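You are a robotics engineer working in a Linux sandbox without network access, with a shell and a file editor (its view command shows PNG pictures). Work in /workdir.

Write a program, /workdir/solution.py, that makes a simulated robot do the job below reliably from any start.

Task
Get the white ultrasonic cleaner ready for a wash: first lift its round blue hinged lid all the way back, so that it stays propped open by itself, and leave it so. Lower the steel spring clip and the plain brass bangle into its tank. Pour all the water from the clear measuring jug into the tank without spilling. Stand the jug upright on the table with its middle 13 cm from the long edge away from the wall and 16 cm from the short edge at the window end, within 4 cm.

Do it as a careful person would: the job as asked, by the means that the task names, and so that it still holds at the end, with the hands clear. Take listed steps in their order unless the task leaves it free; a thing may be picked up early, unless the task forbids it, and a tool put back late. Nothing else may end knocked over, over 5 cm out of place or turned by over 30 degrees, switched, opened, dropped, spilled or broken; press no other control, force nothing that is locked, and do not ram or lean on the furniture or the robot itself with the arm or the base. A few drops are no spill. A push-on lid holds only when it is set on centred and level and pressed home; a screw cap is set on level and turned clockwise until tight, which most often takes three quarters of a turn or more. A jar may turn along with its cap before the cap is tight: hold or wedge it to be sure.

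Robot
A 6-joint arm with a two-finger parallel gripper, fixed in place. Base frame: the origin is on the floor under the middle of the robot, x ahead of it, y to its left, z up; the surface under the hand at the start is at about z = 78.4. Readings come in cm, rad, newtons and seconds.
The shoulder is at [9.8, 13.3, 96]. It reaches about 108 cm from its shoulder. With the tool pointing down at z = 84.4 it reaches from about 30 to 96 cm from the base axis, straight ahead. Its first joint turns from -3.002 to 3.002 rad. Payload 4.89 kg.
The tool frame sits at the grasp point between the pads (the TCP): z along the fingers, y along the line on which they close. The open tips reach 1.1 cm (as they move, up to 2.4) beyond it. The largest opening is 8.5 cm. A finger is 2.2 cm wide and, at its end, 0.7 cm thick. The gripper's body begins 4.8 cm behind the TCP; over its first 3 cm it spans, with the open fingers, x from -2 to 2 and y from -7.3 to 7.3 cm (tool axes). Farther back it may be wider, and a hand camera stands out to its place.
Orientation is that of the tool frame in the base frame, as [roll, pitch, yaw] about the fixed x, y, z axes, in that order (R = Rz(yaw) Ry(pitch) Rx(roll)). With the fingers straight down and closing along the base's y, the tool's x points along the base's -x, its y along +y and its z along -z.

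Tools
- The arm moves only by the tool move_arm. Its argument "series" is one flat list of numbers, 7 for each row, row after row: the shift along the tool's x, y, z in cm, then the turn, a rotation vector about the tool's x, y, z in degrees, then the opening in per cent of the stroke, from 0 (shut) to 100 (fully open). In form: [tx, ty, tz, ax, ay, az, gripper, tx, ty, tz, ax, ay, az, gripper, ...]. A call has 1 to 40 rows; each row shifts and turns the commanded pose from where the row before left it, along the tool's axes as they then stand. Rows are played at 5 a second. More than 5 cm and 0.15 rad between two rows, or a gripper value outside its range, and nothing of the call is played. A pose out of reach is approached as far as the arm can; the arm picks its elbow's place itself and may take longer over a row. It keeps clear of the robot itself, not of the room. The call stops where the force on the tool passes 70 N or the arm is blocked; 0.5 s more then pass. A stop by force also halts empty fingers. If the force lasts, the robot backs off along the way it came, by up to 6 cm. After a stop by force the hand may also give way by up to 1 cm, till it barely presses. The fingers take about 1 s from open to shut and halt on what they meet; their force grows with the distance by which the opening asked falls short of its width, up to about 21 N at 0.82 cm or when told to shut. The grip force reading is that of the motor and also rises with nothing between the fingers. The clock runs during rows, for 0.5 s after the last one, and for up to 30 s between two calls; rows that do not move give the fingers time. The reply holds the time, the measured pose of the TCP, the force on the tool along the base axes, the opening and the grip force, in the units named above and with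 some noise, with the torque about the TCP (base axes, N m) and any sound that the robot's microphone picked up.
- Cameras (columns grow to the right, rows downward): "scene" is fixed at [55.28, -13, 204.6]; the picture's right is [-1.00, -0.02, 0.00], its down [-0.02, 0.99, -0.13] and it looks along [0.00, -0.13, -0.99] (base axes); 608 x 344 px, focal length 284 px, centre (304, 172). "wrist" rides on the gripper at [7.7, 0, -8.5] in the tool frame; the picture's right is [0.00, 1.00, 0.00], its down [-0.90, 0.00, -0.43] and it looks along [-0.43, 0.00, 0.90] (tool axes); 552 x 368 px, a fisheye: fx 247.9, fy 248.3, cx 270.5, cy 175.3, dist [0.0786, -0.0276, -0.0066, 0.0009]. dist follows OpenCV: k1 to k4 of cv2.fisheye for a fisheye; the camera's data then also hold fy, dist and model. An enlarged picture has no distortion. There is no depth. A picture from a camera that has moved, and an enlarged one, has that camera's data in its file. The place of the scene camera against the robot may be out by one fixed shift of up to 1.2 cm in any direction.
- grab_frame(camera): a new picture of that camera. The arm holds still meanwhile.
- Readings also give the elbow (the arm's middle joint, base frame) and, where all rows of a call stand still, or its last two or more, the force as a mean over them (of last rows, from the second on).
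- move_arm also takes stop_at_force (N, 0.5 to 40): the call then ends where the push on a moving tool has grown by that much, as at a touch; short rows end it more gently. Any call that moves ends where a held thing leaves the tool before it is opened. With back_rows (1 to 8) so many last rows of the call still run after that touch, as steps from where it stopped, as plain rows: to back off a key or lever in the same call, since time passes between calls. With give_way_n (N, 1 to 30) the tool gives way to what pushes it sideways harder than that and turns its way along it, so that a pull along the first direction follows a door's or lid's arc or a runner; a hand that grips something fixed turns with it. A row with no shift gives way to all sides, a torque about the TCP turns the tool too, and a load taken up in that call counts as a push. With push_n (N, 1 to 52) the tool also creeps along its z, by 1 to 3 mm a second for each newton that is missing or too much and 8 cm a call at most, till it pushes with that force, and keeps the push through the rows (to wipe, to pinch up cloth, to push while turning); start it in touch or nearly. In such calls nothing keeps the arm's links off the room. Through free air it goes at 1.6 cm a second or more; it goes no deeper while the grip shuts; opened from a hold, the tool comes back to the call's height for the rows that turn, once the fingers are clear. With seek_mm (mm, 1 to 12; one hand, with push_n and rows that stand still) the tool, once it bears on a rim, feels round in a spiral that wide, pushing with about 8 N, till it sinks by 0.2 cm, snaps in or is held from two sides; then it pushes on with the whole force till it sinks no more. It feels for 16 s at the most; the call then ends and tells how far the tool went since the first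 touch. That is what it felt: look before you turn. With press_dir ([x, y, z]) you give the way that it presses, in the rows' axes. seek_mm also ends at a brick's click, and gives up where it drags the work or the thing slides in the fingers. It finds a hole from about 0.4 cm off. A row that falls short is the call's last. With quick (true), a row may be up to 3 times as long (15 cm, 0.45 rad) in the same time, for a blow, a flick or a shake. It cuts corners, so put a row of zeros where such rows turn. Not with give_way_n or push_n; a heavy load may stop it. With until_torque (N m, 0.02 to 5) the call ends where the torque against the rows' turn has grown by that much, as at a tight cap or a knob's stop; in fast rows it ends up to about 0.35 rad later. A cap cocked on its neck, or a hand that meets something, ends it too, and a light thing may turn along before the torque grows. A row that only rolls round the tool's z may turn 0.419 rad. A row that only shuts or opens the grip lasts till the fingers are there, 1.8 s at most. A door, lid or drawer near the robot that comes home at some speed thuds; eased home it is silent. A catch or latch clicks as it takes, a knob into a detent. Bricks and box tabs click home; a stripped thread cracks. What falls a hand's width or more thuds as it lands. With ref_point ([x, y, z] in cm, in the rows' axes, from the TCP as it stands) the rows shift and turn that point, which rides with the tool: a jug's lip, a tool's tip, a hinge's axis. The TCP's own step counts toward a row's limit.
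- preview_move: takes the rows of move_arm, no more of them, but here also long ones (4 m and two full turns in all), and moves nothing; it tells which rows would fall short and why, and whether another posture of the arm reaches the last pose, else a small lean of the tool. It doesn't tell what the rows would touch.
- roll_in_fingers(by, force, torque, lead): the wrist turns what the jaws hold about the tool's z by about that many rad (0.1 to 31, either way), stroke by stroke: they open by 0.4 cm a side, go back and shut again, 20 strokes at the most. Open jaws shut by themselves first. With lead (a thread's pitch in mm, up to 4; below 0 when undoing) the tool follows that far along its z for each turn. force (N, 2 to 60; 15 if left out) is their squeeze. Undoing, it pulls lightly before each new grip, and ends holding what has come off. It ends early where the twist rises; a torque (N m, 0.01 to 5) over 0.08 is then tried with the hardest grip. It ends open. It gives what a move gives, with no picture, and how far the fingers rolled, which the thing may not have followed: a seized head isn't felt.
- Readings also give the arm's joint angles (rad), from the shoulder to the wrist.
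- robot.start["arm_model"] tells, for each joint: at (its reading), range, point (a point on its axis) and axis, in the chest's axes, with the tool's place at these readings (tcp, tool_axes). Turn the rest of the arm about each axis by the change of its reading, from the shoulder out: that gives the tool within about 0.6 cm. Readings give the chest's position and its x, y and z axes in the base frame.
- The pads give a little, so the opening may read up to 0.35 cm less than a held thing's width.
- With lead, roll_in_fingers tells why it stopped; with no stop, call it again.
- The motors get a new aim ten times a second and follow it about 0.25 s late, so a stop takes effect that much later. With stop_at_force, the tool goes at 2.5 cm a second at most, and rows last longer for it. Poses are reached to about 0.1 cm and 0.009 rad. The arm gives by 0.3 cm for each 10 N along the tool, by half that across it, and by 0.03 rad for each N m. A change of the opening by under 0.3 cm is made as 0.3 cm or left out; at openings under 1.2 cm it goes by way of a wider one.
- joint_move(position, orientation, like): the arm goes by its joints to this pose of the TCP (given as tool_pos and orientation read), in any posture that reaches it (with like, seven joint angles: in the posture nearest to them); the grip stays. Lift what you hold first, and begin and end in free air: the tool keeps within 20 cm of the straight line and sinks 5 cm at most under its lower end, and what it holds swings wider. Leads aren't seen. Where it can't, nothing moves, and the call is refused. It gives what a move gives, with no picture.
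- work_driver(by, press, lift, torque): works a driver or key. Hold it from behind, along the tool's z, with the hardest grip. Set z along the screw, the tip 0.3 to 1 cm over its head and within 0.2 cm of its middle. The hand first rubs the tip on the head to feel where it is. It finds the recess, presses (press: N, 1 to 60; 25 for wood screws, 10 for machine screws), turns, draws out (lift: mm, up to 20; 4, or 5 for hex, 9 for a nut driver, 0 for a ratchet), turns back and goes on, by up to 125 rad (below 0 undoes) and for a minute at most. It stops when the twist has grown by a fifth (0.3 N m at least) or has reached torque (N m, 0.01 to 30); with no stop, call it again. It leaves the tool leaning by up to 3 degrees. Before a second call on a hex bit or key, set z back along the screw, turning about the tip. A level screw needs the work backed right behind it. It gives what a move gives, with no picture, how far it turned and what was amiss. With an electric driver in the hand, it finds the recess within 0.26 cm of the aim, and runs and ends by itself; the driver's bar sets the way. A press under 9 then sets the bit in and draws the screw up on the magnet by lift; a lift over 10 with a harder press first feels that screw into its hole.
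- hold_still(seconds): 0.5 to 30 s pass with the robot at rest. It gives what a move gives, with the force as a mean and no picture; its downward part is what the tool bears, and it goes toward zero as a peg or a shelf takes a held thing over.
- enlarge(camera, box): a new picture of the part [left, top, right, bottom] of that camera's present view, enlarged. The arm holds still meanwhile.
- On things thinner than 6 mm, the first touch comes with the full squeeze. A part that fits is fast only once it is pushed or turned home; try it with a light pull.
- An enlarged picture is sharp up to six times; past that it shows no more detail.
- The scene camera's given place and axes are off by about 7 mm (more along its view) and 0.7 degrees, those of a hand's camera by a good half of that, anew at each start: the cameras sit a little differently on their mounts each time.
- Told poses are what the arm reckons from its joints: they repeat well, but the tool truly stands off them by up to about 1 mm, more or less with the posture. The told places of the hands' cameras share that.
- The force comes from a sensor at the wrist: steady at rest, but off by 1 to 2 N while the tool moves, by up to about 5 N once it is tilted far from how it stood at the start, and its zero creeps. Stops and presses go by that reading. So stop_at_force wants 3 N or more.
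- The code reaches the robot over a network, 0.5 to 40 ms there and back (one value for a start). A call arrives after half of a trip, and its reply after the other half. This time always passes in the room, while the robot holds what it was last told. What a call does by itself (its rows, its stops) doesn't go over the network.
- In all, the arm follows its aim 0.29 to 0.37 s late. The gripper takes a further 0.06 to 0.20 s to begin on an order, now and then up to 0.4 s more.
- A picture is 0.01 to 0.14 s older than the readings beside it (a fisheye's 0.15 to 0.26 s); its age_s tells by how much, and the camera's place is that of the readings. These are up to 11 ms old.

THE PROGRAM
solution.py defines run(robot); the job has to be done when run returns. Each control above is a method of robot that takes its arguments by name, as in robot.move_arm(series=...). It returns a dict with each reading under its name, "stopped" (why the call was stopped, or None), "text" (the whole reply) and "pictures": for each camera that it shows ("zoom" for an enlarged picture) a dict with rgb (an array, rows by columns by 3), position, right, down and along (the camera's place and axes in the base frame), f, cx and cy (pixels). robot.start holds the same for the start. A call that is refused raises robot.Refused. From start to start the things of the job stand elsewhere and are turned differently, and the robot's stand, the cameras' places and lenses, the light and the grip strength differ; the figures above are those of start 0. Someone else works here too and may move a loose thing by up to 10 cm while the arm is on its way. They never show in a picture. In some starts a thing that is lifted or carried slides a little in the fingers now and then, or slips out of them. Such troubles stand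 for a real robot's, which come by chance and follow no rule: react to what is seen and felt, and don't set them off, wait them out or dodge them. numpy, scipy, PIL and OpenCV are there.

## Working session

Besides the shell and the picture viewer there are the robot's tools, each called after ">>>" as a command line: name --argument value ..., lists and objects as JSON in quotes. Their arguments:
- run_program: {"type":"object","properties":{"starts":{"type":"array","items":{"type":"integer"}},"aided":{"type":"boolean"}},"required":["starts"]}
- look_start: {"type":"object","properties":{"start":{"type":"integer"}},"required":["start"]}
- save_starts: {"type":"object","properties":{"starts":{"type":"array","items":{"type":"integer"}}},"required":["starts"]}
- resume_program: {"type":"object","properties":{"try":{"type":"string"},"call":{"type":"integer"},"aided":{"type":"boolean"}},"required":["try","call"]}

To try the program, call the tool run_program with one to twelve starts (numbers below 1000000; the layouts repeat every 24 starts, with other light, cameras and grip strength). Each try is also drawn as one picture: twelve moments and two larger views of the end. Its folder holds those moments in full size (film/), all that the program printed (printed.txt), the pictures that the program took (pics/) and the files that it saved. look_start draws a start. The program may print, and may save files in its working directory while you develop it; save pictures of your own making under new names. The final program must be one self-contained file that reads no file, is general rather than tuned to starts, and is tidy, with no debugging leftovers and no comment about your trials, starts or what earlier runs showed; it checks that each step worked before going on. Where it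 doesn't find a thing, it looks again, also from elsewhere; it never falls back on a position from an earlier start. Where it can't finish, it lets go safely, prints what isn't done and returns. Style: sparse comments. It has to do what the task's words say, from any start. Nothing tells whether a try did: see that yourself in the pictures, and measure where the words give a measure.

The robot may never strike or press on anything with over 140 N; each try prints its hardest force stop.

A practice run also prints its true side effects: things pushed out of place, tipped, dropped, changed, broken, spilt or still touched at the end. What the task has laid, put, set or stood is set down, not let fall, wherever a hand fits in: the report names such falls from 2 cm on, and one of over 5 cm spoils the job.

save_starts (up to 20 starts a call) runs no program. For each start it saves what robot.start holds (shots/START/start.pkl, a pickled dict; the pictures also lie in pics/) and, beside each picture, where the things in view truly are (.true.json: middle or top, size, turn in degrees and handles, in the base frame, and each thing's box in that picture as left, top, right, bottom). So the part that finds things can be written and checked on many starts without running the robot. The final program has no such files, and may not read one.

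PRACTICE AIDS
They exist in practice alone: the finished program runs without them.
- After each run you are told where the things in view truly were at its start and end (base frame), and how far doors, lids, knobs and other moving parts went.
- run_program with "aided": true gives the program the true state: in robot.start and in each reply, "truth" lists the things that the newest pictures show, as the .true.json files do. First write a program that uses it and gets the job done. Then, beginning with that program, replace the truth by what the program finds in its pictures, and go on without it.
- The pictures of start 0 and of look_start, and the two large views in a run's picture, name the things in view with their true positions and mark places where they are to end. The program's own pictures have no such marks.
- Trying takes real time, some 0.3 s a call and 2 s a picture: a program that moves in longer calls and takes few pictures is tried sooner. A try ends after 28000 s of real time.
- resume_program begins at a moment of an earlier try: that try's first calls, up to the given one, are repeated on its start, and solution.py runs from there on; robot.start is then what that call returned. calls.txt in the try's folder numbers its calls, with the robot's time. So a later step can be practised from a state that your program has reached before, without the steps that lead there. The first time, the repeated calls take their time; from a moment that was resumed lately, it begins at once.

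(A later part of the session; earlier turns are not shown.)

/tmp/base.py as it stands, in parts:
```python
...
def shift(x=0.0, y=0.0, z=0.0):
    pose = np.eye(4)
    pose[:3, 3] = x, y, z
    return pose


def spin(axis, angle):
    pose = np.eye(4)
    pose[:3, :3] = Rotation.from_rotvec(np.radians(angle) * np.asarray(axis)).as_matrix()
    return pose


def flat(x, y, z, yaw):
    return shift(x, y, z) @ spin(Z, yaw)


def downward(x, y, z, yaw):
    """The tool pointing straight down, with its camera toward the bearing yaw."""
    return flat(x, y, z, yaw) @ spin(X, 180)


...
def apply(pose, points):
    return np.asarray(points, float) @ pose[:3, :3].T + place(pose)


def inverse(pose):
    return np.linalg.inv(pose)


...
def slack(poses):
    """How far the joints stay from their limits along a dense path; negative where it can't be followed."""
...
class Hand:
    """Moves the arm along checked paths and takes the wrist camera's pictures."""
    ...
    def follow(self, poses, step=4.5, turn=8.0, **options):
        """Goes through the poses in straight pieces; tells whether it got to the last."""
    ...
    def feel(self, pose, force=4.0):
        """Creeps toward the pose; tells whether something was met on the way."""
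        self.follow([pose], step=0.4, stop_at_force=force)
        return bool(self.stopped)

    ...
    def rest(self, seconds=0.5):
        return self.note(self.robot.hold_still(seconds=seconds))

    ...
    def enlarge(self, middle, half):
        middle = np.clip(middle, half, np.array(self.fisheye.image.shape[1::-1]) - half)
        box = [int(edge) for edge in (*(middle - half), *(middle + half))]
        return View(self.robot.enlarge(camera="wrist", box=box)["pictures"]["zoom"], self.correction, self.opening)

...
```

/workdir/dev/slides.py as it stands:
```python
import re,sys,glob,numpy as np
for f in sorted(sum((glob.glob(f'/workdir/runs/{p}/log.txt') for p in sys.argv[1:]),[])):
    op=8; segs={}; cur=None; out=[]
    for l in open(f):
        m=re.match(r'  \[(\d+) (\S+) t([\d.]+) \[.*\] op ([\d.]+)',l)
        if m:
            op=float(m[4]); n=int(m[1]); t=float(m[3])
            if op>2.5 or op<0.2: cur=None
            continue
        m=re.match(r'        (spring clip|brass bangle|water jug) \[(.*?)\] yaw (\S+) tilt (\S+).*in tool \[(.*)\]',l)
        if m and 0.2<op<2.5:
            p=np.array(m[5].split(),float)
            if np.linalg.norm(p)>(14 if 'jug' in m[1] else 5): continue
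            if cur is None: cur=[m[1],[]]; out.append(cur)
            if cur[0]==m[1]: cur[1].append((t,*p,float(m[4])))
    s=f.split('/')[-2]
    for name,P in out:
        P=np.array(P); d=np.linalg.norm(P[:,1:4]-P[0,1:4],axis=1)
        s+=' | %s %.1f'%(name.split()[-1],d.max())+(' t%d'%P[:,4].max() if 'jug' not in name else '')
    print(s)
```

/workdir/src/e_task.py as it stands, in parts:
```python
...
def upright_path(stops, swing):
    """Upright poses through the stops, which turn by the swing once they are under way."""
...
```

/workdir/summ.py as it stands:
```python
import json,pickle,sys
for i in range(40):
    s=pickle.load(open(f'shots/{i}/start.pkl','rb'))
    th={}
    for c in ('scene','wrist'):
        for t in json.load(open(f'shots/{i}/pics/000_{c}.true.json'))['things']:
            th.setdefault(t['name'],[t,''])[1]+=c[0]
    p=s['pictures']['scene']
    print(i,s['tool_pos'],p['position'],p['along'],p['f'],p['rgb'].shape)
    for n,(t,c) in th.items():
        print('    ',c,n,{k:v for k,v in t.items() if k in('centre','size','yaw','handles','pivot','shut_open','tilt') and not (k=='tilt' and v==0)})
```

```bash
cd /workdir; python dev/summ.py '026_*'; python dev/slides.py '026_*'; grep -n "70 N\|force on\|passed" runs/026_start45/log.txt | cut -c1-260; grep -n "deepen_grip" -A2 runs/026_start45/log.txt | cut -c1-220 | head -30
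```

```text
026_start40 OK | corner x2 u@36 0.12 v 0.28 | jug [13.1 16.7] t0 | grip  rel 84.94,86.63 tint 0.08 ch  takes 2/1
026_start41 OK | corner x2 u@36 0.07 v 0.28 | jug [13.2 16.7] t0 | grip 79.57 rel 84.84,86.5 tint 0.10 ch  takes 2/1
026_start42 OK | corner x2 u@36 -0.01 v 0.21 | jug [13.1 17. ] t0 | grip 79.6 rel 85.04,86.51 tint 0.09 ch  takes 2/2
026_start43 OK | corner x2 u@36 0.04 v 0.27 | jug [13.2 16.9] t0 | grip 79.68 rel 84.92,86.7 tint 0.10 ch  takes 2/1
026_start44 OK | corner x2 u@36 0.13 v 0.31 | jug [13.2 17. ] t0 | grip  rel 85.03,86.8 tint 0.08 ch  takes 2/1
026_start45 OK | corner x2 u@36 -0.26 v 0.17 | jug [13.1 16.7] t0 | grip  rel 84.86,86.33 tint 0.08 ch  takes 2/2
026_start46 OK | corner x2 u@36 -0.13 v 0.28 | jug [12.9 16.9] t0 | grip 78.76 rel 84.87,86.6 tint 0.08 ch  takes 2/1
026_start47 OK | corner x2 u@36 -0.41 v -0.00 | jug [13.1 16.6] t0 | grip 78.79 rel 84.98,86.69 tint 0.10 ch  takes 2/2
026_start48 OK | corner x2 u@36 -0.08 v 0.34 | jug [13.  16.5] t0 | grip 79.67 rel 84.87,86.53 tint 0.09 ch  takes 2/2
026_start49 OK | corner x2 u@36 0.16 v 0.30 | jug [12.9 17.2] t0 | grip 79.82 rel 84.9,86.55 tint 0.09 ch  takes 2/1
026_start50 OK | corner x2 u@36 -0.05 v 0.27 | jug [12.9 16.8] t0 | grip 79.32 rel 85.01,85.84 tint 0.09 ch  takes 2/1
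026_start51 OK | corner x2 u@36 -0.18 v 0.23 | jug [13.2 16.7] t0 | grip 78.76 rel 87.57,86.24 tint 0.08 ch  takes 2/1
026_start40 | clip 0.2 t2 | bangle 0.9 t13 | jug 1.2
026_start41 | clip 0.2 t2 | bangle 0.9 t14 | jug 0.2
026_start42 | clip 0.1 t1 | bangle 1.4 t13 | jug 0.6 | jug 1.9
026_start43 | clip 0.1 t2 | bangle 0.8 t14 | jug 0.4
026_start44 | clip 0.2 t2 | bangle 0.9 t13 | jug 0.8
026_start45 | clip 0.2 t2 | bangle 0.3 t13 | jug 0.3 | jug 1.1
026_start46 | clip 0.1 t2 | bangle 1.7 t14 | jug 0.2
026_start47 | clip 0.2 t2 | bangle 1.7 t14 | jug 0.3 | jug 0.3
026_start48 | clip 0.1 t2 | bangle 0.8 t13 | jug 0.2 | jug 0.1
026_start49 | clip 0.1 t2 | bangle 0.7 t13 | jug 0.2
026_start50 | clip 0.1 t2 | bangle 1.5 t14 | jug 1.0
026_start51 | clip 2.2 t23 | bangle 1.7 t19 | jug 0.7
114:  [90 move_arm:take:clip t163.8 [76.93, 15.79, 80.62] op 4.72] stopped: stopped in row 7: the force on the tool changed by as much as was asked; the commanded pose now lies on the row's line, as far along as the tool got stopped in row 7=the force on the t
128:  [98 move_arm:lower_in:clip t178.5 [64.54, -33.71, 84.86] op 2.32] stopped: stopped in row 18: the force on the tool changed by as much as was asked; the commanded pose now lies on the row's line, as far along as the tool got stopped in row 18=the force o
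161:  [120 move_arm:take:bangle t209.4 [37.32, -16.19, 80.3] op 2.96] stopped: stopped in row 6: the force on the tool changed by as much as was asked; the commanded pose now lies on the row's line, as far along as the tool got stopped in row 6=the force on th
164:  [122 move_arm:deepen_grip t213.6 [26.9, -28.42, 80.38] op 1.15] stopped: stopped in row 13: the force on the tool passed its limit at 70 N (the readings are from after the stop); the commanded pose is now the measured one stops so far=1, the hardest at 7
166:  [123 move_arm:take:bangle t214.7 [26.93, -28.39, 83.39] op 1.15] stops so far=1, the hardest at 70 N
169:  [124 move_arm:lower_in:bangle t219.5 [63.32, -35.83, 95.02] op 1.15] stops so far=1, the hardest at 70 N
171:  [125 hold_still:lower_in:bangle t220.5 [63.3, -35.84, 95.04] op 1.15] stops so far=1, the hardest at 70 N
174:  [127 move_arm:lower_in:bangle t221.6 [63.23, -35.85, 90.99] op 1.15] stops so far=1, the hardest at 70 N
176:  [128 move_arm:lower_in:bangle t225.0 [63.24, -35.89, 86.33] op 1.15] stopped: stopped in row 14: the force on the tool changed by as much as was asked; the commanded pose now lies on the row's line, as far along as the tool got stops so far=1, the hardes
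179:  [129 move_arm:lower_in:bangle t225.8 [63.23, -35.85, 86.45] op 1.15] stops so far=1, the hardest at 70 N
181:  [130 move_arm:lower_in:bangle t226.9 [63.23, -35.86, 86.48] op 2.08] stops so far=1, the hardest at 70 N
184:  [131 move_arm:lower_in:bangle t228.3 [63.21, -35.78, 95.01] op 2.08] stops so far=1, the hardest at 70 N
186:  [132 move_arm:look_into_tank t229.1 [63.21, -35.81, 95.01] op 2.08] stops so far=1, the hardest at 70 N
187:  [133 move_arm:look_into_tank t230.8 [63.21, -35.8, 95.01] op 8.48] stops so far=1, the hardest at 70 N
188:  [134 move_arm:look_into_tank t233.0 [60.98, -33.92, 105.2] op 8.48] stops so far=1, the hardest at 70 N
189:  [135 hold_still:look_into_tank t234.0 [60.98, -33.92, 105.19] op 8.48] stops so far=1, the hardest at 70 N
194:  [137 move_arm:locate_jug t236.4 [60.98, -33.92, 105.2] op 8.48] stops so far=1, the hardest at 70 N
195:  [138 move_arm:locate_jug t239.0 [65.2, -58.42, 110.11] op 8.48] stops so far=1, the hardest at 70 N
196:  [139 hold_still:locate_jug t240.0 [65.21, -58.39, 110.12] op 8.48] stops so far=1, the hardest at 70 N
198:  [141 move_arm:locate_jug t242.9 [72.43, -53.75, 109.22] op 8.48] stops so far=1, the hardest at 70 N
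199:  [142 hold_still:locate_jug t243.9 [72.43, -53.76, 109.24] op 8.48] stops so far=1, the hardest at 70 N
201:  [144 move_arm:locate_jug t248.4 [60.46, -65.71, 109.31] op 8.48] stops so far=1, the hardest at 70 N
202:  [145 hold_still:locate_jug t249.4 [60.48, -65.71, 109.31] op 8.48] stops so far=1, the hardest at 70 N
205:  [147 move_arm:take_jug t251.4 [60.48, -65.7, 109.31] op 4.67] stops so far=1, the hardest at 70 N
206:  [148 move_arm:take_jug t253.4 [73.28, -59.92, 96.64] op 4.67] stops so far=1, the hardest at 70 N
207:  [149 hold_still:take_jug t254.5 [73.3, -59.91, 96.6] op 4.67] stops so far=1, the hardest at 70 N
210:  [151 move_arm:take_jug t258.8 [73.37, -59.99, 89.55] op 4.67] stops so far=1, the hardest at 70 N
211:  [152 move_arm:take_jug t260.4 [73.36, -59.98, 89.56] op 0.56] stops so far=1, the hardest at 70 N
213:  [153 move_arm:take_jug t261.6 [73.18, -60.07, 91.52] op 0.56] stops so far=1, the hardest at 70 N
216:  [154 move_arm:steer_jug t263.8 [68.11, -57.22, 103.09] op 0.56] stops so far=1, the hardest at 70 N
218:  [155 hold_still:watch_jug t264.8 [68.09, -57.23, 103.07] op 0.56] stops so far=1, the hardest at 70 N
222:  [157 move_arm:steer_jug t268.9 [52.68, -49.4, 102.99] op 0.56] stops so far=1, the hardest at 70 N
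224:  [158 hold_still:watch_jug t269.9 [52.7, -49.4, 102.98] op 0.56] stops so far=1, the hardest at 70 N
227:  [160 move_arm:steer_jug t273.7 [38.46, -45.31, 102.87] op 0.56] stops so far=1, the hardest at 70 N
229:  [161 hold_still:watch_jug t274.7 [38.48, -45.3, 102.85] op 0.56] stops so far=1, the hardest at 70 N
232:  [163 move_arm:set_jug_down t281.6 [38.36, -45.49, 92.31] op 0.56] stops so far=1, the hardest at 70 N
234:  [164 hold_still:watch_jug t282.6 [38.36, -45.49, 92.34] op 0.56] stops so far=1, the hardest at 70 N
238:  [166 move_arm:set_jug_down t284.4 [38.59, -44.77, 91.5] op 0.56] stops so far=1, the hardest at 70 N
240:  [167 move_arm:set_jug_down t286.3 [38.56, -44.83, 89.74] op 0.56] stopped: stopped in row 7: the force on the tool changed by as much as was asked; the commanded pose now lies on the row's line, as far along as the tool got stops so far=1, the hardest at
242:  [168 move_arm:set_jug_down t287.5 [38.56, -44.82, 89.74] op 4.29] stops so far=1, the hardest at 70 N
244:  [169 move_arm:set_jug_down t288.9 [38.55, -44.82, 97.81] op 4.29] stops so far=1, the hardest at 70 N
246:  [170 move_arm:locate_jug t290.4 [38.56, -44.83, 97.79] op 8.51] stops so far=1, the hardest at 70 N
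247:  [171 move_arm:locate_jug t293.0 [31.08, -42.39, 111.96] op 8.51] stops so far=1, the hardest at 70 N
248:  [172 hold_still:locate_jug t294.0 [31.09, -42.39, 111.96] op 8.51] stops so far=1, the hardest at 70 N
250:  [174 move_arm:locate_jug t296.9 [35.77, -33.95, 109.23] op 8.51] stops so far=1, the hardest at 70 N
251:  [175 hold_still:locate_jug t297.9 [35.76, -33.96, 109.24] op 8.51] stops so far=1, the hardest at 70 N
253:  [177 move_arm:locate_jug t303.0 [21.32, -42.35, 109.2] op 8.51] stops so far=1, the hardest at 70 N
254:  [178 hold_still:locate_jug t304.0 [21.32, -42.35, 109.21] op 8.51] stops so far=1, the hardest at 70 N
257:  [180 move_arm:take_jug t306.0 [21.32, -42.35, 109.2] op 4.72] stops so far=1, the hardest at 70 N
258:  [181 move_arm:take_jug t309.8 [27.2, -44.83, 96.65] op 4.72] stops so far=1, the hardest at 70 N
259:  [182 hold_still:take_jug t310.9 [27.2, -44.83, 96.61] op 4.72] stops so far=1, the hardest at 70 N
262:  [184 move_arm:take_jug t315.2 [27.23, -44.89, 89.73] op 4.72] stops so far=1, the hardest at 70 N
263:  [185 move_arm:take_jug t316.6 [27.25, -44.89, 89.76] op 0.80] stops so far=1, the hardest at 70 N
265:  [186 move_arm:take_jug t317.8 [27.26, -44.79, 91.51] op 0.80] stops so far=1, the hardest at 70 N
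268:  [187 move_arm:steer_jug t319.9 [32.66, -44.81, 103.15] op 0.80] stops so far=1, the hardest at 70 N
270:  [188 hold_still:watch_jug t320.9 [32.63, -44.82, 103.15] op 0.80] stops so far=1, the hardest at 70 N
273:  [190 move_arm:steer_jug t323.9 [50.32, -41.09, 103.16] op 0.80] stops so far=1, the hardest at 70 N
275:  [191 hold_still:watch_jug t324.9 [50.29, -41.09, 103.17] op 0.80] stops so far=1, the hardest at 70 N
278:  [193 move_arm:steer_jug t327.9 [56.45, -21.02, 102.95] op 0.80] stops so far=1, the hardest at 70 N
280:  [194 hold_still:watch_jug t328.9 [56.44, -21.06, 102.95] op 0.80] stops so far=1, the hardest at 70 N
283:  [196 hold_still:pour t330.9 [56.44, -21.06, 102.95] op 0.80] stops so far=1, the hardest at 70 N
286:  [198 move_arm:steer_jug t333.9 [56.48, -22.82, 101.75] op 0.77] stops so far=1, the hardest at 70 N
288:  [199 hold_still:watch_jug t334.9 [56.48, -22.81, 101.74] op 0.77] stops so far=1, the hardest at 70 N
292:  [201 move_arm:steer_jug t339.2 [56.46, -25.06, 99.86] op 0.56] stops so far=1, the hardest at 70 N
294:  [202 hold_still:watch_jug t340.2 [56.5, -25.05, 99.9] op 0.56] stops so far=1, the hardest at 70 N
298:  [204 move_arm:steer_jug t346.4 [56.47, -26.94, 97.96] op 0.56] stops so far=1, the hardest at 70 N
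300:  [205 hold_still:watch_jug t347.4 [56.48, -26.95, 97.96] op 0.56] stops so far=1, the hardest at 70 N
303:  [207 move_arm:steer_jug t352.3 [56.72, -28.45, 98.19] op 0.56] stops so far=1, the hardest at 70 N
305:  [208 hold_still:watch_jug t353.3 [56.73, -28.45, 98.19] op 0.56] stops so far=1, the hardest at 70 N
309:  [210 move_arm:steer_jug t358.5 [56.75, -29.75, 98.75] op 0.56] stops so far=1, the hardest at 70 N
311:  [211 hold_still:watch_jug t359.6 [56.75, -29.75, 98.74] op 0.56] stops so far=1, the hardest at 70 N
314:  [213 move_arm:steer_jug t363.1 [56.86, -31.94, 98.93] op 0.56] stops so far=1, the hardest at 70 N
316:  [214 hold_still:watch_jug t364.1 [56.86, -31.94, 98.93] op 0.56] stops so far=1, the hardest at 70 N
319:  [216 hold_still:pour t368.5 [56.86, -31.94, 98.93] op 0.56] stops so far=1, the hardest at 70 N
320:  [217 move_arm:steer_jug t371.6 [56.95, -25.72, 98.35] op 0.56] stops so far=1, the hardest at 70 N
322:  [218 hold_still:watch_jug t372.6 [56.95, -25.71, 98.33] op 0.56] stops so far=1, the hardest at 70 N
325:  [220 move_arm:steer_jug t376.5 [56.79, -22.08, 102.99] op 0.56] stops so far=1, the hardest at 70 N
327:  [221 hold_still:watch_jug t377.6 [56.79, -22.1, 102.97] op 0.56] stops so far=1, the hardest at 70 N
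332:  [223 move_arm:steer_jug t380.5 [41.65, -28.61, 102.93] op 0.56] stops so far=1, the hardest at 70 N
334:  [224 hold_still:watch_jug t381.5 [41.68, -28.6, 102.92] op 0.56] stops so far=1, the hardest at 70 N
338:  [226 move_arm:steer_jug t384.3 [34.64, -44.26, 102.9] op 0.56] stops so far=1, the hardest at 70 N
340:  [227 hold_still:watch_jug t385.3 [34.66, -44.23, 102.91] op 0.56] stops so far=1, the hardest at 70 N
343:  [229 move_arm:steer_jug t388.1 [27.63, -60.01, 102.93] op 0.56] stops so far=1, the hardest at 70 N
345:  [230 hold_still:watch_jug t389.1 [27.66, -59.96, 102.92] op 0.56] stops so far=1, the hardest at 70 N
349:  [232 move_arm:set_jug_down t396.0 [27.52, -59.84, 92.58] op 0.56] stops so far=1, the hardest at 70 N
351:  [233 hold_still:watch_jug t397.1 [27.52, -59.84, 92.58] op 0.56] stops so far=1, the hardest at 70 N
354:  [235 move_arm:set_jug_down t398.9 [27.64, -59.91, 91.62] op 0.56] stops so far=1, the hardest at 70 N
356:  [236 move_arm:set_jug_down t400.8 [27.61, -59.92, 89.71] op 0.56] stopped: stopped in row 7: the force on the tool changed by as much as was asked; the commanded pose now lies on the row's line, as far along as the tool got stops so far=1, the hardest at
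358:  [237 move_arm:set_jug_down t402.3 [27.61, -59.92, 89.71] op 4.29] stops so far=1, the hardest at 70 N
360:  [238 move_arm:set_jug_down t403.7 [27.62, -59.91, 97.75] op 4.29] stops so far=1, the hardest at 70 N
361:  [239 move_arm:locate_jug t405.1 [27.63, -59.9, 97.74] op 8.48] stops so far=1, the hardest at 70 N
362:  [240 move_arm:locate_jug t408.2 [31.44, -56.14, 111.94] op 8.48] stops so far=1, the hardest at 70 N
363:  [241 hold_still:locate_jug t409.2 [31.44, -56.13, 111.95] op 8.48] stops so far=1, the hardest at 70 N
365:  [243 move_arm:locate_jug t412.1 [37.2, -48.29, 109.34] op 8.48] stops so far=1, the hardest at 70 N
366:  [244 hold_still:locate_jug t413.1 [37.19, -48.3, 109.34] op 8.48] stops so far=1, the hardest at 70 N
368:  [246 move_arm:locate_jug t417.7 [21.89, -55.1, 109.24] op 8.48] stops so far=1, the hardest at 70 N
369:  [247 hold_still:locate_jug t418.7 [21.89, -55.1, 109.23] op 8.48] stops so far=1, the hardest at 70 N
373:  [249 move_arm:lid_is_open t420.1 [21.89, -55.1, 109.23] op 8.48] stops so far=1, the hardest at 70 N
374:  [250 move_arm:lid_is_open t423.4 [51.1, -34.02, 114.33] op 8.48] stops so far=1, the hardest at 70 N
375:  [251 hold_still:lid_is_open t424.4 [51.07, -34.03, 114.33] op 8.48] stops so far=1, the hardest at 70 N
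164:  [122 move_arm:deepen_grip t213.6 [26.9, -28.42, 80.38] op 1.15] stopped: stopped in row 13: the force on the tool passed its limit at 70 N (the readings are from after the stop); the commanded pose is now the measu
165-        brass bangle [29.8, -28.6, 78.4] yaw 104.0 tilt 0 now None | in tool [-0.1  2.9  2. ]
166-  [123 move_arm:take:bangle t214.7 [26.93, -28.39, 83.39] op 1.15] stops so far=1, the hardest at 70 N
```

```bash
cd /workdir; for s in 40 44 47; do echo == $s; grep -n "take:bangle\|deepen_grip\|lower_in:bangle" -A1 runs/026_start$s/log.txt | grep -v "^--" | cut -c1-130 | sed 's/stopped: stopped in row/STOP/' | tail -n +8 | head -28; done; echo == 51;  grep -n "take:clip\|lower_in:clip" -A1 runs/026_start51/log.txt | cut -c1-130 | tail -22
```

```text
== 40
166:  [120 move_arm:take:bangle t210.8 [32.66, 11.3, 80.38] op 2.99] STOP 6: the force on the tool changed by a
167:  [121 move_arm:take:bangle t212.0 [32.69, 11.3, 80.45] op 0.97]
168-        brass bangle [29.9, 12.0, 78.4] yaw -141.0 tilt 0 now None | in tool [0.1 2.9 2. ]
169:  [122 move_arm:deepen_grip t216.9 [39.38, -6.78, 80.49] op 0.97]
170-        brass bangle [41.3, -4.8, 78.4] yaw 99.0 tilt 0 now None | in tool [0.  2.8 2.1]
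171:  [123 move_arm:deepen_grip t217.8 [39.44, -6.85, 80.5] op 0.97]
172-        brass bangle [41.4, -4.8, 78.4] yaw 99.0 tilt 0 now None | in tool [0.1 2.8 2.1]
173:  [124 move_arm:deepen_grip t219.1 [39.43, -6.84, 80.5] op 1.47]
174:  [125 move_arm:deepen_grip t220.6 [39.43, -6.88, 79.57] op 1.47] STOP 5: the force on the tool changed by 
175:  [126 move_arm:deepen_grip t221.9 [39.37, -6.79, 79.55] op 0.92]
176:  [127 move_arm:take:bangle t223.0 [39.35, -6.8, 82.58] op 0.92]
177-        brass bangle [41.3, -4.8, 81.4] yaw 99.0 tilt 0 now None | in tool [0.  2.8 1.2]
179:  [128 move_arm:lower_in:bangle t227.8 [66.6, 30.24, 94.82] op 0.92]
180-        brass bangle [64.7, 32.0, 93.1] yaw -170.0 tilt 10 now None | in tool [0.1 2.9 1.2]
181:  [129 hold_still:lower_in:bangle t228.9 [66.6, 30.22, 94.82] op 0.92]
182:  [130 enlarge:lower_in:bangle t228.9 [66.6, 30.22, 94.82] op 0.92]
183-    spot_tank @check_tank (<65.03 31.19 78.00 y45.1 t0> 0.84)
184:  [131 move_arm:lower_in:bangle t230.1 [66.67, 30.16, 91.03] op 0.92]
185-        brass bangle [64.8, 32.0, 89.4] yaw -170.0 tilt 11 now None | in tool [0.  2.9 1.1]
186:  [132 move_arm:lower_in:bangle t233.4 [66.67, 30.25, 86.63] op 0.92] STOP 14: the force on the tool change
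187-        spring clip [64.5, 31.6, 82.8] yaw -35.0 tilt 1 now None | in tool [0.6 3.1 3.4]
189:  [133 move_arm:lower_in:bangle t234.3 [66.6, 30.18, 86.7] op 0.92]
190-        brass bangle [64.7, 32.0, 85.1] yaw -170.0 tilt 10 now None | in tool [0.1 2.9 1.1]
191:  [134 move_arm:lower_in:bangle t235.6 [66.59, 30.18, 86.71] op 1.85]
192-        lid of the ult [71.9, 38.0, 97.2] yaw None tilt None now 101.5 | in tool [ -9.4  -0.  -10.6]
195:  [135 move_arm:lower_in:bangle t237.0 [66.66, 30.14, 95.1] op 1.85]
196-    =lower_in @put_in:bangle True
== 44
163:  [120 move_arm:take:bangle t212.9 [43.0, 18.43, 80.44] op 2.96] STOP 6: the force on the tool changed by a
164:  [121 move_arm:take:bangle t214.4 [42.98, 18.43, 80.49] op 0.92]
165-        brass bangle [44.9, 20.4, 78.4] yaw 99.0 tilt 0 now None | in tool [0.  2.7 2.1]
166:  [122 move_arm:deepen_grip t218.5 [40.16, -7.55, 80.64] op 0.92]
167-        brass bangle [42.1, -5.5, 78.5] yaw 99.0 tilt 1 now None | in tool [0.1 2.8 2.1]
168:  [123 move_arm:deepen_grip t219.3 [40.24, -7.49, 80.48] op 0.92]
169-        brass bangle [42.2, -5.4, 78.4] yaw 99.0 tilt 0 now None | in tool [0.1 2.8 2.1]
170:  [124 move_arm:deepen_grip t221.1 [40.14, -7.43, 80.49] op 1.50]
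171-        brass bangle [42.1, -5.4, 78.4] yaw 99.0 tilt 0 now None | in tool [0.1 2.8 2.1]
172:  [125 move_arm:deepen_grip t222.5 [40.11, -7.51, 79.7] op 1.43] STOP 5: the force on the tool changed by a
173:  [126 move_arm:deepen_grip t223.8 [40.11, -7.51, 79.7] op 0.92]
174:  [127 move_arm:take:bangle t224.9 [40.24, -7.48, 82.75] op 0.92]
175-        brass bangle [42.2, -5.4, 81.4] yaw 99.0 tilt 0 now None | in tool [0.1 2.9 1.3]
177:  [128 move_arm:lower_in:bangle t229.8 [70.14, 26.68, 94.92] op 0.92]
178-        brass bangle [68.2, 28.6, 93.1] yaw -171.0 tilt 10 now None | in tool [0.  3.  1.3]
179:  [129 hold_still:lower_in:bangle t230.8 [70.15, 26.66, 94.93] op 0.92]
180-        brass bangle [68.2, 28.5, 93.1] yaw -171.0 tilt 10 now None | in tool [0.1 3.  1.3]
181:  [130 enlarge:lower_in:bangle t230.8 [70.15, 26.66, 94.93] op 0.92]
182-    spot_tank @check_tank (<68.77 27.67 78.00 y45.0 t0> 0.83)
183:  [131 move_arm:lower_in:bangle t232.0 [70.45, 26.64, 91.11] op 0.92]
184-        brass bangle [68.5, 28.4, 89.3] yaw -170.0 tilt 10 now None | in tool [0.1 2.9 1.3]
185:  [132 move_arm:lower_in:bangle t235.1 [70.45, 26.68, 86.8] op 0.92] STOP 13: the force on the tool changed
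186-        brass bangle [68.5, 28.5, 85.0] yaw -170.0 tilt 10 now None | in tool [0.1 2.9 1.3]
187:  [133 move_arm:lower_in:bangle t236.0 [70.43, 26.71, 86.93] op 0.92]
188-        lid of the ult [75.4, 34.6, 97.2] yaw None tilt None now 101.2 | in tool [ -9.1   0.2 -10.5]
190:  [134 move_arm:lower_in:bangle t237.3 [70.43, 26.71, 86.96] op 1.84]
191-        spring clip [67.9, 27.9, 82.8] yaw -29.0 tilt 1 now None | in tool [1.  3.3 3.6]
193:  [135 move_arm:lower_in:bangle t238.8 [70.37, 26.57, 94.97] op 1.84]
== 47
165:  [120 move_arm:take:bangle t210.1 [53.3, -2.16, 80.42] op 3.00] STOP 6: the force on the tool changed by a
166:  [121 move_arm:take:bangle t211.5 [53.29, -2.18, 80.47] op 1.05]
167-        brass bangle [55.2, 0.1, 78.4] yaw 106.0 tilt 0 now None | in tool [0.2 3.  2.1]
168:  [122 move_arm:deepen_grip t214.0 [43.76, -11.84, 80.48] op 1.05]
169-        brass bangle [45.7, -9.6, 78.4] yaw 107.0 tilt 1 now None | in tool [0.2 3.  2.1]
170:  [123 move_arm:deepen_grip t214.8 [43.83, -11.77, 80.49] op 1.05]
171-        brass bangle [45.8, -9.5, 78.4] yaw 106.0 tilt 0 now None | in tool [0.2 3.  2.1]
172:  [124 move_arm:deepen_grip t215.8 [43.82, -11.76, 80.49] op 1.57]
173:  [125 move_arm:deepen_grip t217.4 [43.79, -11.82, 78.79] op 1.57]
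174:  [126 move_arm:deepen_grip t218.7 [43.79, -11.82, 78.8] op 1.00]
175-        brass bangle [45.7, -9.6, 78.4] yaw 107.0 tilt 0 now None | in tool [0.2 2.9 0.4]
176:  [127 move_arm:take:bangle t219.7 [43.77, -11.81, 81.83] op 1.00]
177-        brass bangle [45.7, -9.6, 81.4] yaw 107.0 tilt 0 now None | in tool [0.2 2.9 0.4]
179:  [128 move_arm:lower_in:bangle t224.5 [70.39, 26.36, 95.04] op 1.00]
180-        brass bangle [68.3, 28.3, 94.1] yaw -163.0 tilt 10 now None | in tool [0.1 3.  0.4]
181:  [129 hold_still:lower_in:bangle t225.5 [70.39, 26.33, 95.05] op 1.00]
182:  [130 enlarge:lower_in:bangle t225.5 [70.39, 26.33, 95.05] op 1.00]
183-    spot_tank @check_tank (<68.63 27.56 78.00 y45.2 t0> 0.83)
184:  [131 move_arm:lower_in:bangle t226.6 [70.32, 26.52, 91.05] op 1.00]
185-        brass bangle [68.2, 28.5, 90.1] yaw -163.0 tilt 10 now None | in tool [0.1 3.  0.4]
186:  [132 move_arm:lower_in:bangle t229.8 [70.21, 26.55, 86.69] op 1.00] STOP 14: the force on the tool change
187-        brass bangle [68.1, 28.5, 85.7] yaw -163.0 tilt 10 now None | in tool [0.1 3.  0.5]
188:  [133 move_arm:lower_in:bangle t230.7 [70.21, 26.55, 86.86] op 1.00]
189-        brass bangle [68.1, 28.5, 85.9] yaw -163.0 tilt 10 now None | in tool [0.1 3.  0.5]
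190:  [134 move_arm:lower_in:bangle t231.9 [70.21, 26.54, 86.86] op 1.92]
191-        lid of the ult [75.4, 34.4, 97.2] yaw None tilt None now 101.3 | in tool [ -9.3  -0.  -10.5]
194:  [135 move_arm:lower_in:bangle t233.3 [70.33, 26.54, 94.98] op 1.92]
195-        lid of the ult [75.5, 34.4, 97.2] yaw None tilt None now 101.3 | in tool [-9.2  1.5 -2.6]
== 51
116:  [91 move_arm:take:clip t171.4 [43.4, 79.8, 80.91] op 2.38]
117-        spring clip [41.8, 79.1, 78.8] yaw -48.0 tilt 1 now None | in tool [1.7 0.3 2.1]
118:  [92 move_arm:take:clip t172.6 [43.33, 79.81, 83.6] op 2.26]
119-        spring clip [42.2, 79.4, 79.4] yaw -51.0 tilt 22 now None | in tool [1.2 0.3 4.2]
--
121:  [93 move_arm:lower_in:clip t176.5 [53.61, 48.09, 95.08] op 2.26]
122-        spring clip [52.5, 47.5, 90.9] yaw -39.0 tilt 22 now None | in tool [1.2 0.4 4.2]
123:  [94 move_arm:lower_in:clip t178.8 [69.38, 36.01, 95.02] op 2.26]
124-        spring clip [68.3, 35.4, 90.9] yaw -39.0 tilt 22 now None | in tool [1.2 0.4 4.1]
125:  [95 hold_still:lower_in:clip t179.9 [69.35, 36.04, 95.02] op 2.26]
126:  [96 enlarge:lower_in:clip t179.9 [69.35, 36.04, 95.02] op 2.26]
127-    spot_tank @check_tank (<68.43 34.74 78.00 y45.2 t0> 0.77)
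128:  [97 move_arm:lower_in:clip t181.1 [69.33, 35.98, 91.05] op 2.22]
129-        spring clip [68.4, 35.3, 86.9] yaw -41.0 tilt 23 now None | in tool [1.1 0.2 4.1]
130:  [98 move_arm:lower_in:clip t183.9 [69.41, 36.0, 87.57] op 2.22] stopped: stopped in row 11: the force on the tool changed by
131-        spring clip [68.4, 35.3, 83.5] yaw -41.0 tilt 21 now None | in tool [1.2 0.2 4.1]
132:  [99 move_arm:lower_in:clip t184.9 [69.45, 35.99, 87.83] op 2.22]
133-        spring clip [68.4, 35.3, 83.7] yaw -41.0 tilt 21 now None | in tool [1.2 0.3 4.1]
134:  [100 move_arm:lower_in:clip t186.2 [69.38, 35.96, 87.81] op 3.12]
135-        spring clip [68.7, 35.7, 82.8] yaw -40.0 tilt 1 now None | in tool [0.7 0.3 5. ]
136:  [101 move_arm:lower_in:clip t187.5 [69.39, 36.06, 95.0] op 3.12]
137-    =lower_in @put_in:clip True
```

```bash
cd /workdir; cat src/a_geo.py src/b_view.py src/c_see.py src/d_hand.py > /tmp/base.py; cat > /tmp/exp.py <<'E'

def mkhand(robot):
    h=Hand.__new__(Hand); h.robot=robot; h.grip=0.0; h.correction=np.eye(4); h.obstacles=[]; n=h.note
    def note(r):
        n(r); h.r=r; return r
    h.note=note; h.note(robot.start); return h
def tr(h,name):
    for t in h.r.get('truth') or []:
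        if t['name']==name: return t
def run(robot):
    h=mkhand(robot)
    C=flat(68.63,27.56,78,45.2)
    for x,y,lean in [(0.4,-1.9,10),(0.4,-1.4,10),(0.4,-2.4,10),(1.2,-1.9,10),(0.4,-1.9,15),(0.4,-2.4,15),(1.2,-2.4,15),(0.4,-1.9,5),(0.4,-2.8,20),(1.2,-2.8,20)]:
        P=lambda z:C@downward(x,y,z,180)@spin(X,lean)
        h.follow([P(12)]); h.rest(); f0=np.array(h.r['ft_force']); t0=np.array(h.r['torque'])
        h.feel(P(6.2)); h.rest(); R=C[:3,:3].T
        f=R@(np.array(h.r['ft_force'])-f0); t=R@(np.array(h.r['torque'])-t0)*100
        c=tr(h,'spring clip'); b=tr(h,'brass bangle')
        print((x,y,lean),'z %.2f'%h.pose[2,3],'f',f.round(1),'t',t.round(0),'arm',(np.cross(f,t)/(f@f)).round(1),'clip',c and (apply(inverse(C),c['centre']).round(1),c['yaw'],c['tilt']),'b',b and (apply(inverse(C),b['centre']).round(1),b['tilt']))
        h.follow([P(12)])
    robot.enlarge(camera='wrist',box=[170,60,370,260])
E
cat /tmp/base.py /tmp/exp.py > solution.py; sed -n 129,133p runs/026_start47/calls.txt | cut -c1-120
```

```text
129 225.5 s hold_still
130 225.5 s enlarge
131 226.6 s move_arm
132 229.8 s move_arm
133 230.7 s move_arm
```

>>> resume_program --try "runs/026_start47" --call 131 --aided true

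```text
start 47: the program ran to its end; ended at 295 s after 51 calls; force stops 0; side effects: bangle is still touched; picture: runs/027_start47/film.png
truly, at the start (base frame, cm): lid of the ultrasonic cleaner middle [68.5, 27.5, 89.0], turned to -0.0 degrees (shut 0.0, open 102.0); spring clip middle [41.8, 72.0, 78.8], turned -45.0 degrees; ultrasonic cleaner middle [67.6, 26.6, 83.3], turned -45.0 degrees; brass bangle middle [55.4, 0.2, 78.4], turned 106.0 degrees; water jug middle [88.3, 15.1, 85.2], turned -97.0 degrees; work table middle [33.6, 61.9, 39.0], turned -45.0 degrees
truly, at the end (base frame, cm): lid of the ultrasonic cleaner middle [75.5, 34.5, 97.2], turned to 101.9 degrees (shut 0.0, open 102.0); ultrasonic cleaner middle [67.6, 26.7, 83.3], turned -45.0 degrees; brass bangle middle [69.4, 28.4, 88.9], turned -166.0 degrees; water jug middle [88.3, 15.1, 85.2], turned -97.0 degrees; work table middle [33.6, 61.9, 39.0], turned -45.0 degrees; jaw of the spring clip middle [67.5, 27.3, 83.7], turned to -0.0 degrees (shut 0.0, open 32.0); start key of the ultrasonic cleaner middle [61.7, 20.8, 83.1], slid to -0.0 (shut 0.0, open 0.2); lid middle [71.1, 8.9, 87.4], turned -45.0 degrees; jar of wooden beads middle [71.1, 8.9, 82.9], turned -45.0 degrees; lid middle [77.8, 2.2, 87.4], turned -45.0 degrees; ultrasonic cleaner cord middle [87.1, 43.2, 78.8]; bead scale middle [51.2, 39.3, 79.3], turned -45.0 degrees; jar of turquoise glass beads middle [77.8, 2.2, 82.9], turned -45.0 degrees; bead spoon middle [72.1, 49.5, 79.1], turned 45.0 degrees; half strung turquoise bangle middle [63.3, 53.5, 78.8], turned -45.0 degrees; weighing cup middle [84.5, -4.6, 81.8], turned -45.0 degrees
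truly, parts that move: lid of the ultrasonic cleaner turns from 0 (shut) to 102 (open) degrees: -0 at the start, -0 to 102 on the way, 101.9 at the end; start key of the ultrasonic cleaner slides from 0 (shut) to 2 (open) mm: -0 at the start, -0 to -0 on the way, -0 at the end; bead scale tare button slides from 0 (shut) to 2 (open) mm: -0 at the start, -0 to -0 on the way, -0 at the end; jaw of the spring clip turns from 0 (shut) to 32 (open) degrees: -0 at the start, -0 to -0 on the way, -0 at the end
(0.4, -1.9, 10) z 86.72 f [-0.6 -0.1  1. ] t [ 3. -4.  0.] arm [3.2 2.1 2.1] clip (array([-0.1,  0.8,  4.8]), -36.0, 1) b (array([0.4, 1.1, 7.8]), 10)
(0.4, -1.4, 10) z 87.39 f [-0.1  0.4  1.6] t [-2. -1.  1.] arm [ 0.5 -1.2  0.3] clip (array([-0.1,  0.8,  4.8]), -36.0, 1) b (array([0.4, 1.5, 8.4]), 10)
(0.4, -2.4, 10) z 85.14 f [-0.3 -0.1  1.1] t [ 9. -6.  1.] arm [5.3 7.9 2.4] clip (array([-0.1,  0.8,  4.8]), -36.0, 1) b (array([0.2, 0.5, 6.4]), 6)
(1.2, -1.9, 10) z 86.99 f [0.5 0.1 0.6] t [ 1. 10. -2.] arm [-10.    3.    7.9] clip (array([-0.1,  0.8,  4.8]), -36.0, 1) b (array([1.1, 1. , 8.2]), 6)
(0.4, -1.9, 15) z 86.23 f [ 0.9  0.1 -0.2] t [-1. 11. -1.] arm [ 2.5  1.3 11.8] clip (array([0. , 1. , 4.8]), -34.0, 1) b (array([0.4, 1. , 7.2]), 11)
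(0.4, -2.4, 15) z 85.49 f [ 0.1 -0.5  0. ] t [ 6. -0.  0.] arm [ 0.   0.  11.2] clip (array([0. , 1. , 4.8]), -34.0, 1) b (array([0.4, 0.5, 6.6]), 9)
(1.2, -2.4, 15) z 85.27 f [0.2 0.1 1. ] t [ 1.  3. -1.] arm [-2.8  1.6  0.5] clip (array([0. , 1. , 4.8]), -34.0, 1) b (array([1.1, 0.5, 6.3]), 9)
(0.4, -1.9, 5) z 85.44 f [0.4 0.4 1.6] t [-7.  7. -1.] arm [-4.  -3.7  2.1] clip (array([-0.1,  1.1,  4.8]), -33.0, 1) b (array([0.2, 1.1, 7. ]), 3)
(0.4, -2.8, 20) z 85.84 f [-0.4 -0.3  0.9] t [ 7. -6.  2.] arm [4.3 6.7 4.1] clip (array([-0.2,  1.1,  4.8]), -34.0, 1) b (array([ 0.4, -0.1,  6.7]), 14)
(1.2, -2.8, 20) z 85.59 f [ 0.2 -0.4  0.3] t [ 6.  4. -2.] arm [-1.3  9.  11.5] clip (array([-0.2,  1. ,  4.8]), -34.0, 1) b (array([ 1.2, -0. ,  6.5]), 13)
```

```bash
cd /workdir; cat > /tmp/lib.py <<'E'

def mkhand(robot):
    h=Hand.__new__(Hand); h.robot=robot; h.grip=0.0; h.correction=np.eye(4); h.obstacles=[]; n=h.note
    def note(r):
        n(r); h.r=r; return r
    h.note=note; h.note(robot.start); return h
def tr(h,name):
    for t in h.r.get('truth') or []:
        if t['name']==name: return t
E
sed -n '/^def upright_path/,/^# -----/p' src/e_task.py >> /tmp/lib.py
cat > /tmp/exp.py <<'E'
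U,V,TURN=15,24,-90
def run(robot):
    h=mkhand(robot)
    T=flat(20,-65,78,0)
    J=flat(62.6,-10.5,91.2,268)@shift(1.4); G=inverse(J)@h.pose
    goal=T@flat(U,V,13.5,-90+TURN)
    path=upright_path([J,flat(46.9,-18,91.5,0),goal],TURN)
    print('slack',slack([p@G for p in path]))
    h.follow([p@G for p in path],step=3.2,turn=6); h.rest()
    robot.grab_frame(camera='scene')
    print(h.feel(shift(z=-11)@h.pose,6),h.stopped,h.pose[2,3])
    for k in range(4):
        h.rest(); t=tr(h,'water jug'); print(t and (apply(inverse(T),t['centre']).round(1),t['yaw'],t['tilt']))
    robot.grab_frame(camera='wrist')
E
cat /tmp/base.py /tmp/lib.py /tmp/exp.py > solution.py
```

```text
(no output)
```

>>> resume_program --try "runs/023_start24" --call 226 --aided true

```text
start 24: the program ran to its end; ended at 415 s after 9 calls; force stops 0; side effects: jug is still touched; picture: runs/028_start24/film.png
truly, at the start (base frame, cm): lid of the ultrasonic cleaner middle [62.9, -24.0, 89.0], turned to -0.0 degrees (shut 0.0, open 102.0); ultrasonic cleaner middle [61.6, -24.0, 83.3], turned -90.0 degrees; brass bangle middle [39.5, -21.9, 78.4], turned 150.0 degrees; water jug middle [70.5, -45.7, 85.2], turned -63.0 degrees; work table middle [62.5, 25.0, 39.0], turned -90.0 degrees
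truly, at the end (base frame, cm): lid of the ultrasonic cleaner middle [72.7, -24.1, 97.2], turned to 102.0 degrees (shut 0.0, open 102.0); ultrasonic cleaner middle [61.6, -24.0, 83.3], turned -90.0 degrees; water jug middle [36.0, -41.1, 87.5], turned -6.0 degrees; work table middle [62.5, 25.0, 39.0], turned -90.0 degrees; lid middle [51.5, -39.0, 87.4], turned -90.0 degrees; jar of wooden beads middle [51.5, -39.0, 82.9], turned -90.0 degrees; lid middle [51.5, -48.5, 87.4], turned -90.0 degrees; start key of the ultrasonic cleaner middle [53.3, -24.0, 83.1], slid to -0.0 (shut 0.0, open 0.2); jar of turquoise glass beads middle [51.5, -48.5, 82.9], turned -90.0 degrees; weighing cup middle [51.5, -58.0, 81.8], turned -90.0 degrees; bead scale tare button middle [50.4, -9.0, 80.3], slid to -0.0 (shut 0.0, open 0.2); bead scale middle [59.0, -3.5, 79.3], turned -90.0 degrees
truly, parts that move: lid of the ultrasonic cleaner turns from 0 (shut) to 102 (open) degrees: -0 at the start, -0 to 102 on the way, 102 at the end; start key of the ultrasonic cleaner slides from 0 (shut) to 2 (open) mm: -0 at the start, -0 to -0 on the way, -0 at the end; start key of the UV lamp slides from 0 (shut) to 2 (open) mm: -0 at the start, -0 to -0 on the way, -0 at the end; tray of the UV lamp slides from 0 (shut) to 92 (open) mm: 0 at the start, 0 to 0 on the way, 0 at the end; lever of the embossing press turns from 0 (shut) to 76 (open) degrees: -0 at the start, -0 to -0 on the way, -0 at the end; jaw of the spring clip turns from 0 (shut) to 32 (open) degrees: -0 at the start, -0 to -0 on the way, -0 at the end; bead scale tare button slides from 0 (shut) to 2 (open) mm: -0 at the start, -0 to -0 on the way, -0 at the end
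slack 0.5655539863192685
False None 92.17
(array([16. , 23.9,  9.5]), -6.0, 7)
(array([16. , 23.9,  9.5]), -6.0, 7)
(array([16. , 23.9,  9.5]), -6.0, 7)
(array([16. , 23.9,  9.5]), -6.0, 7)
```

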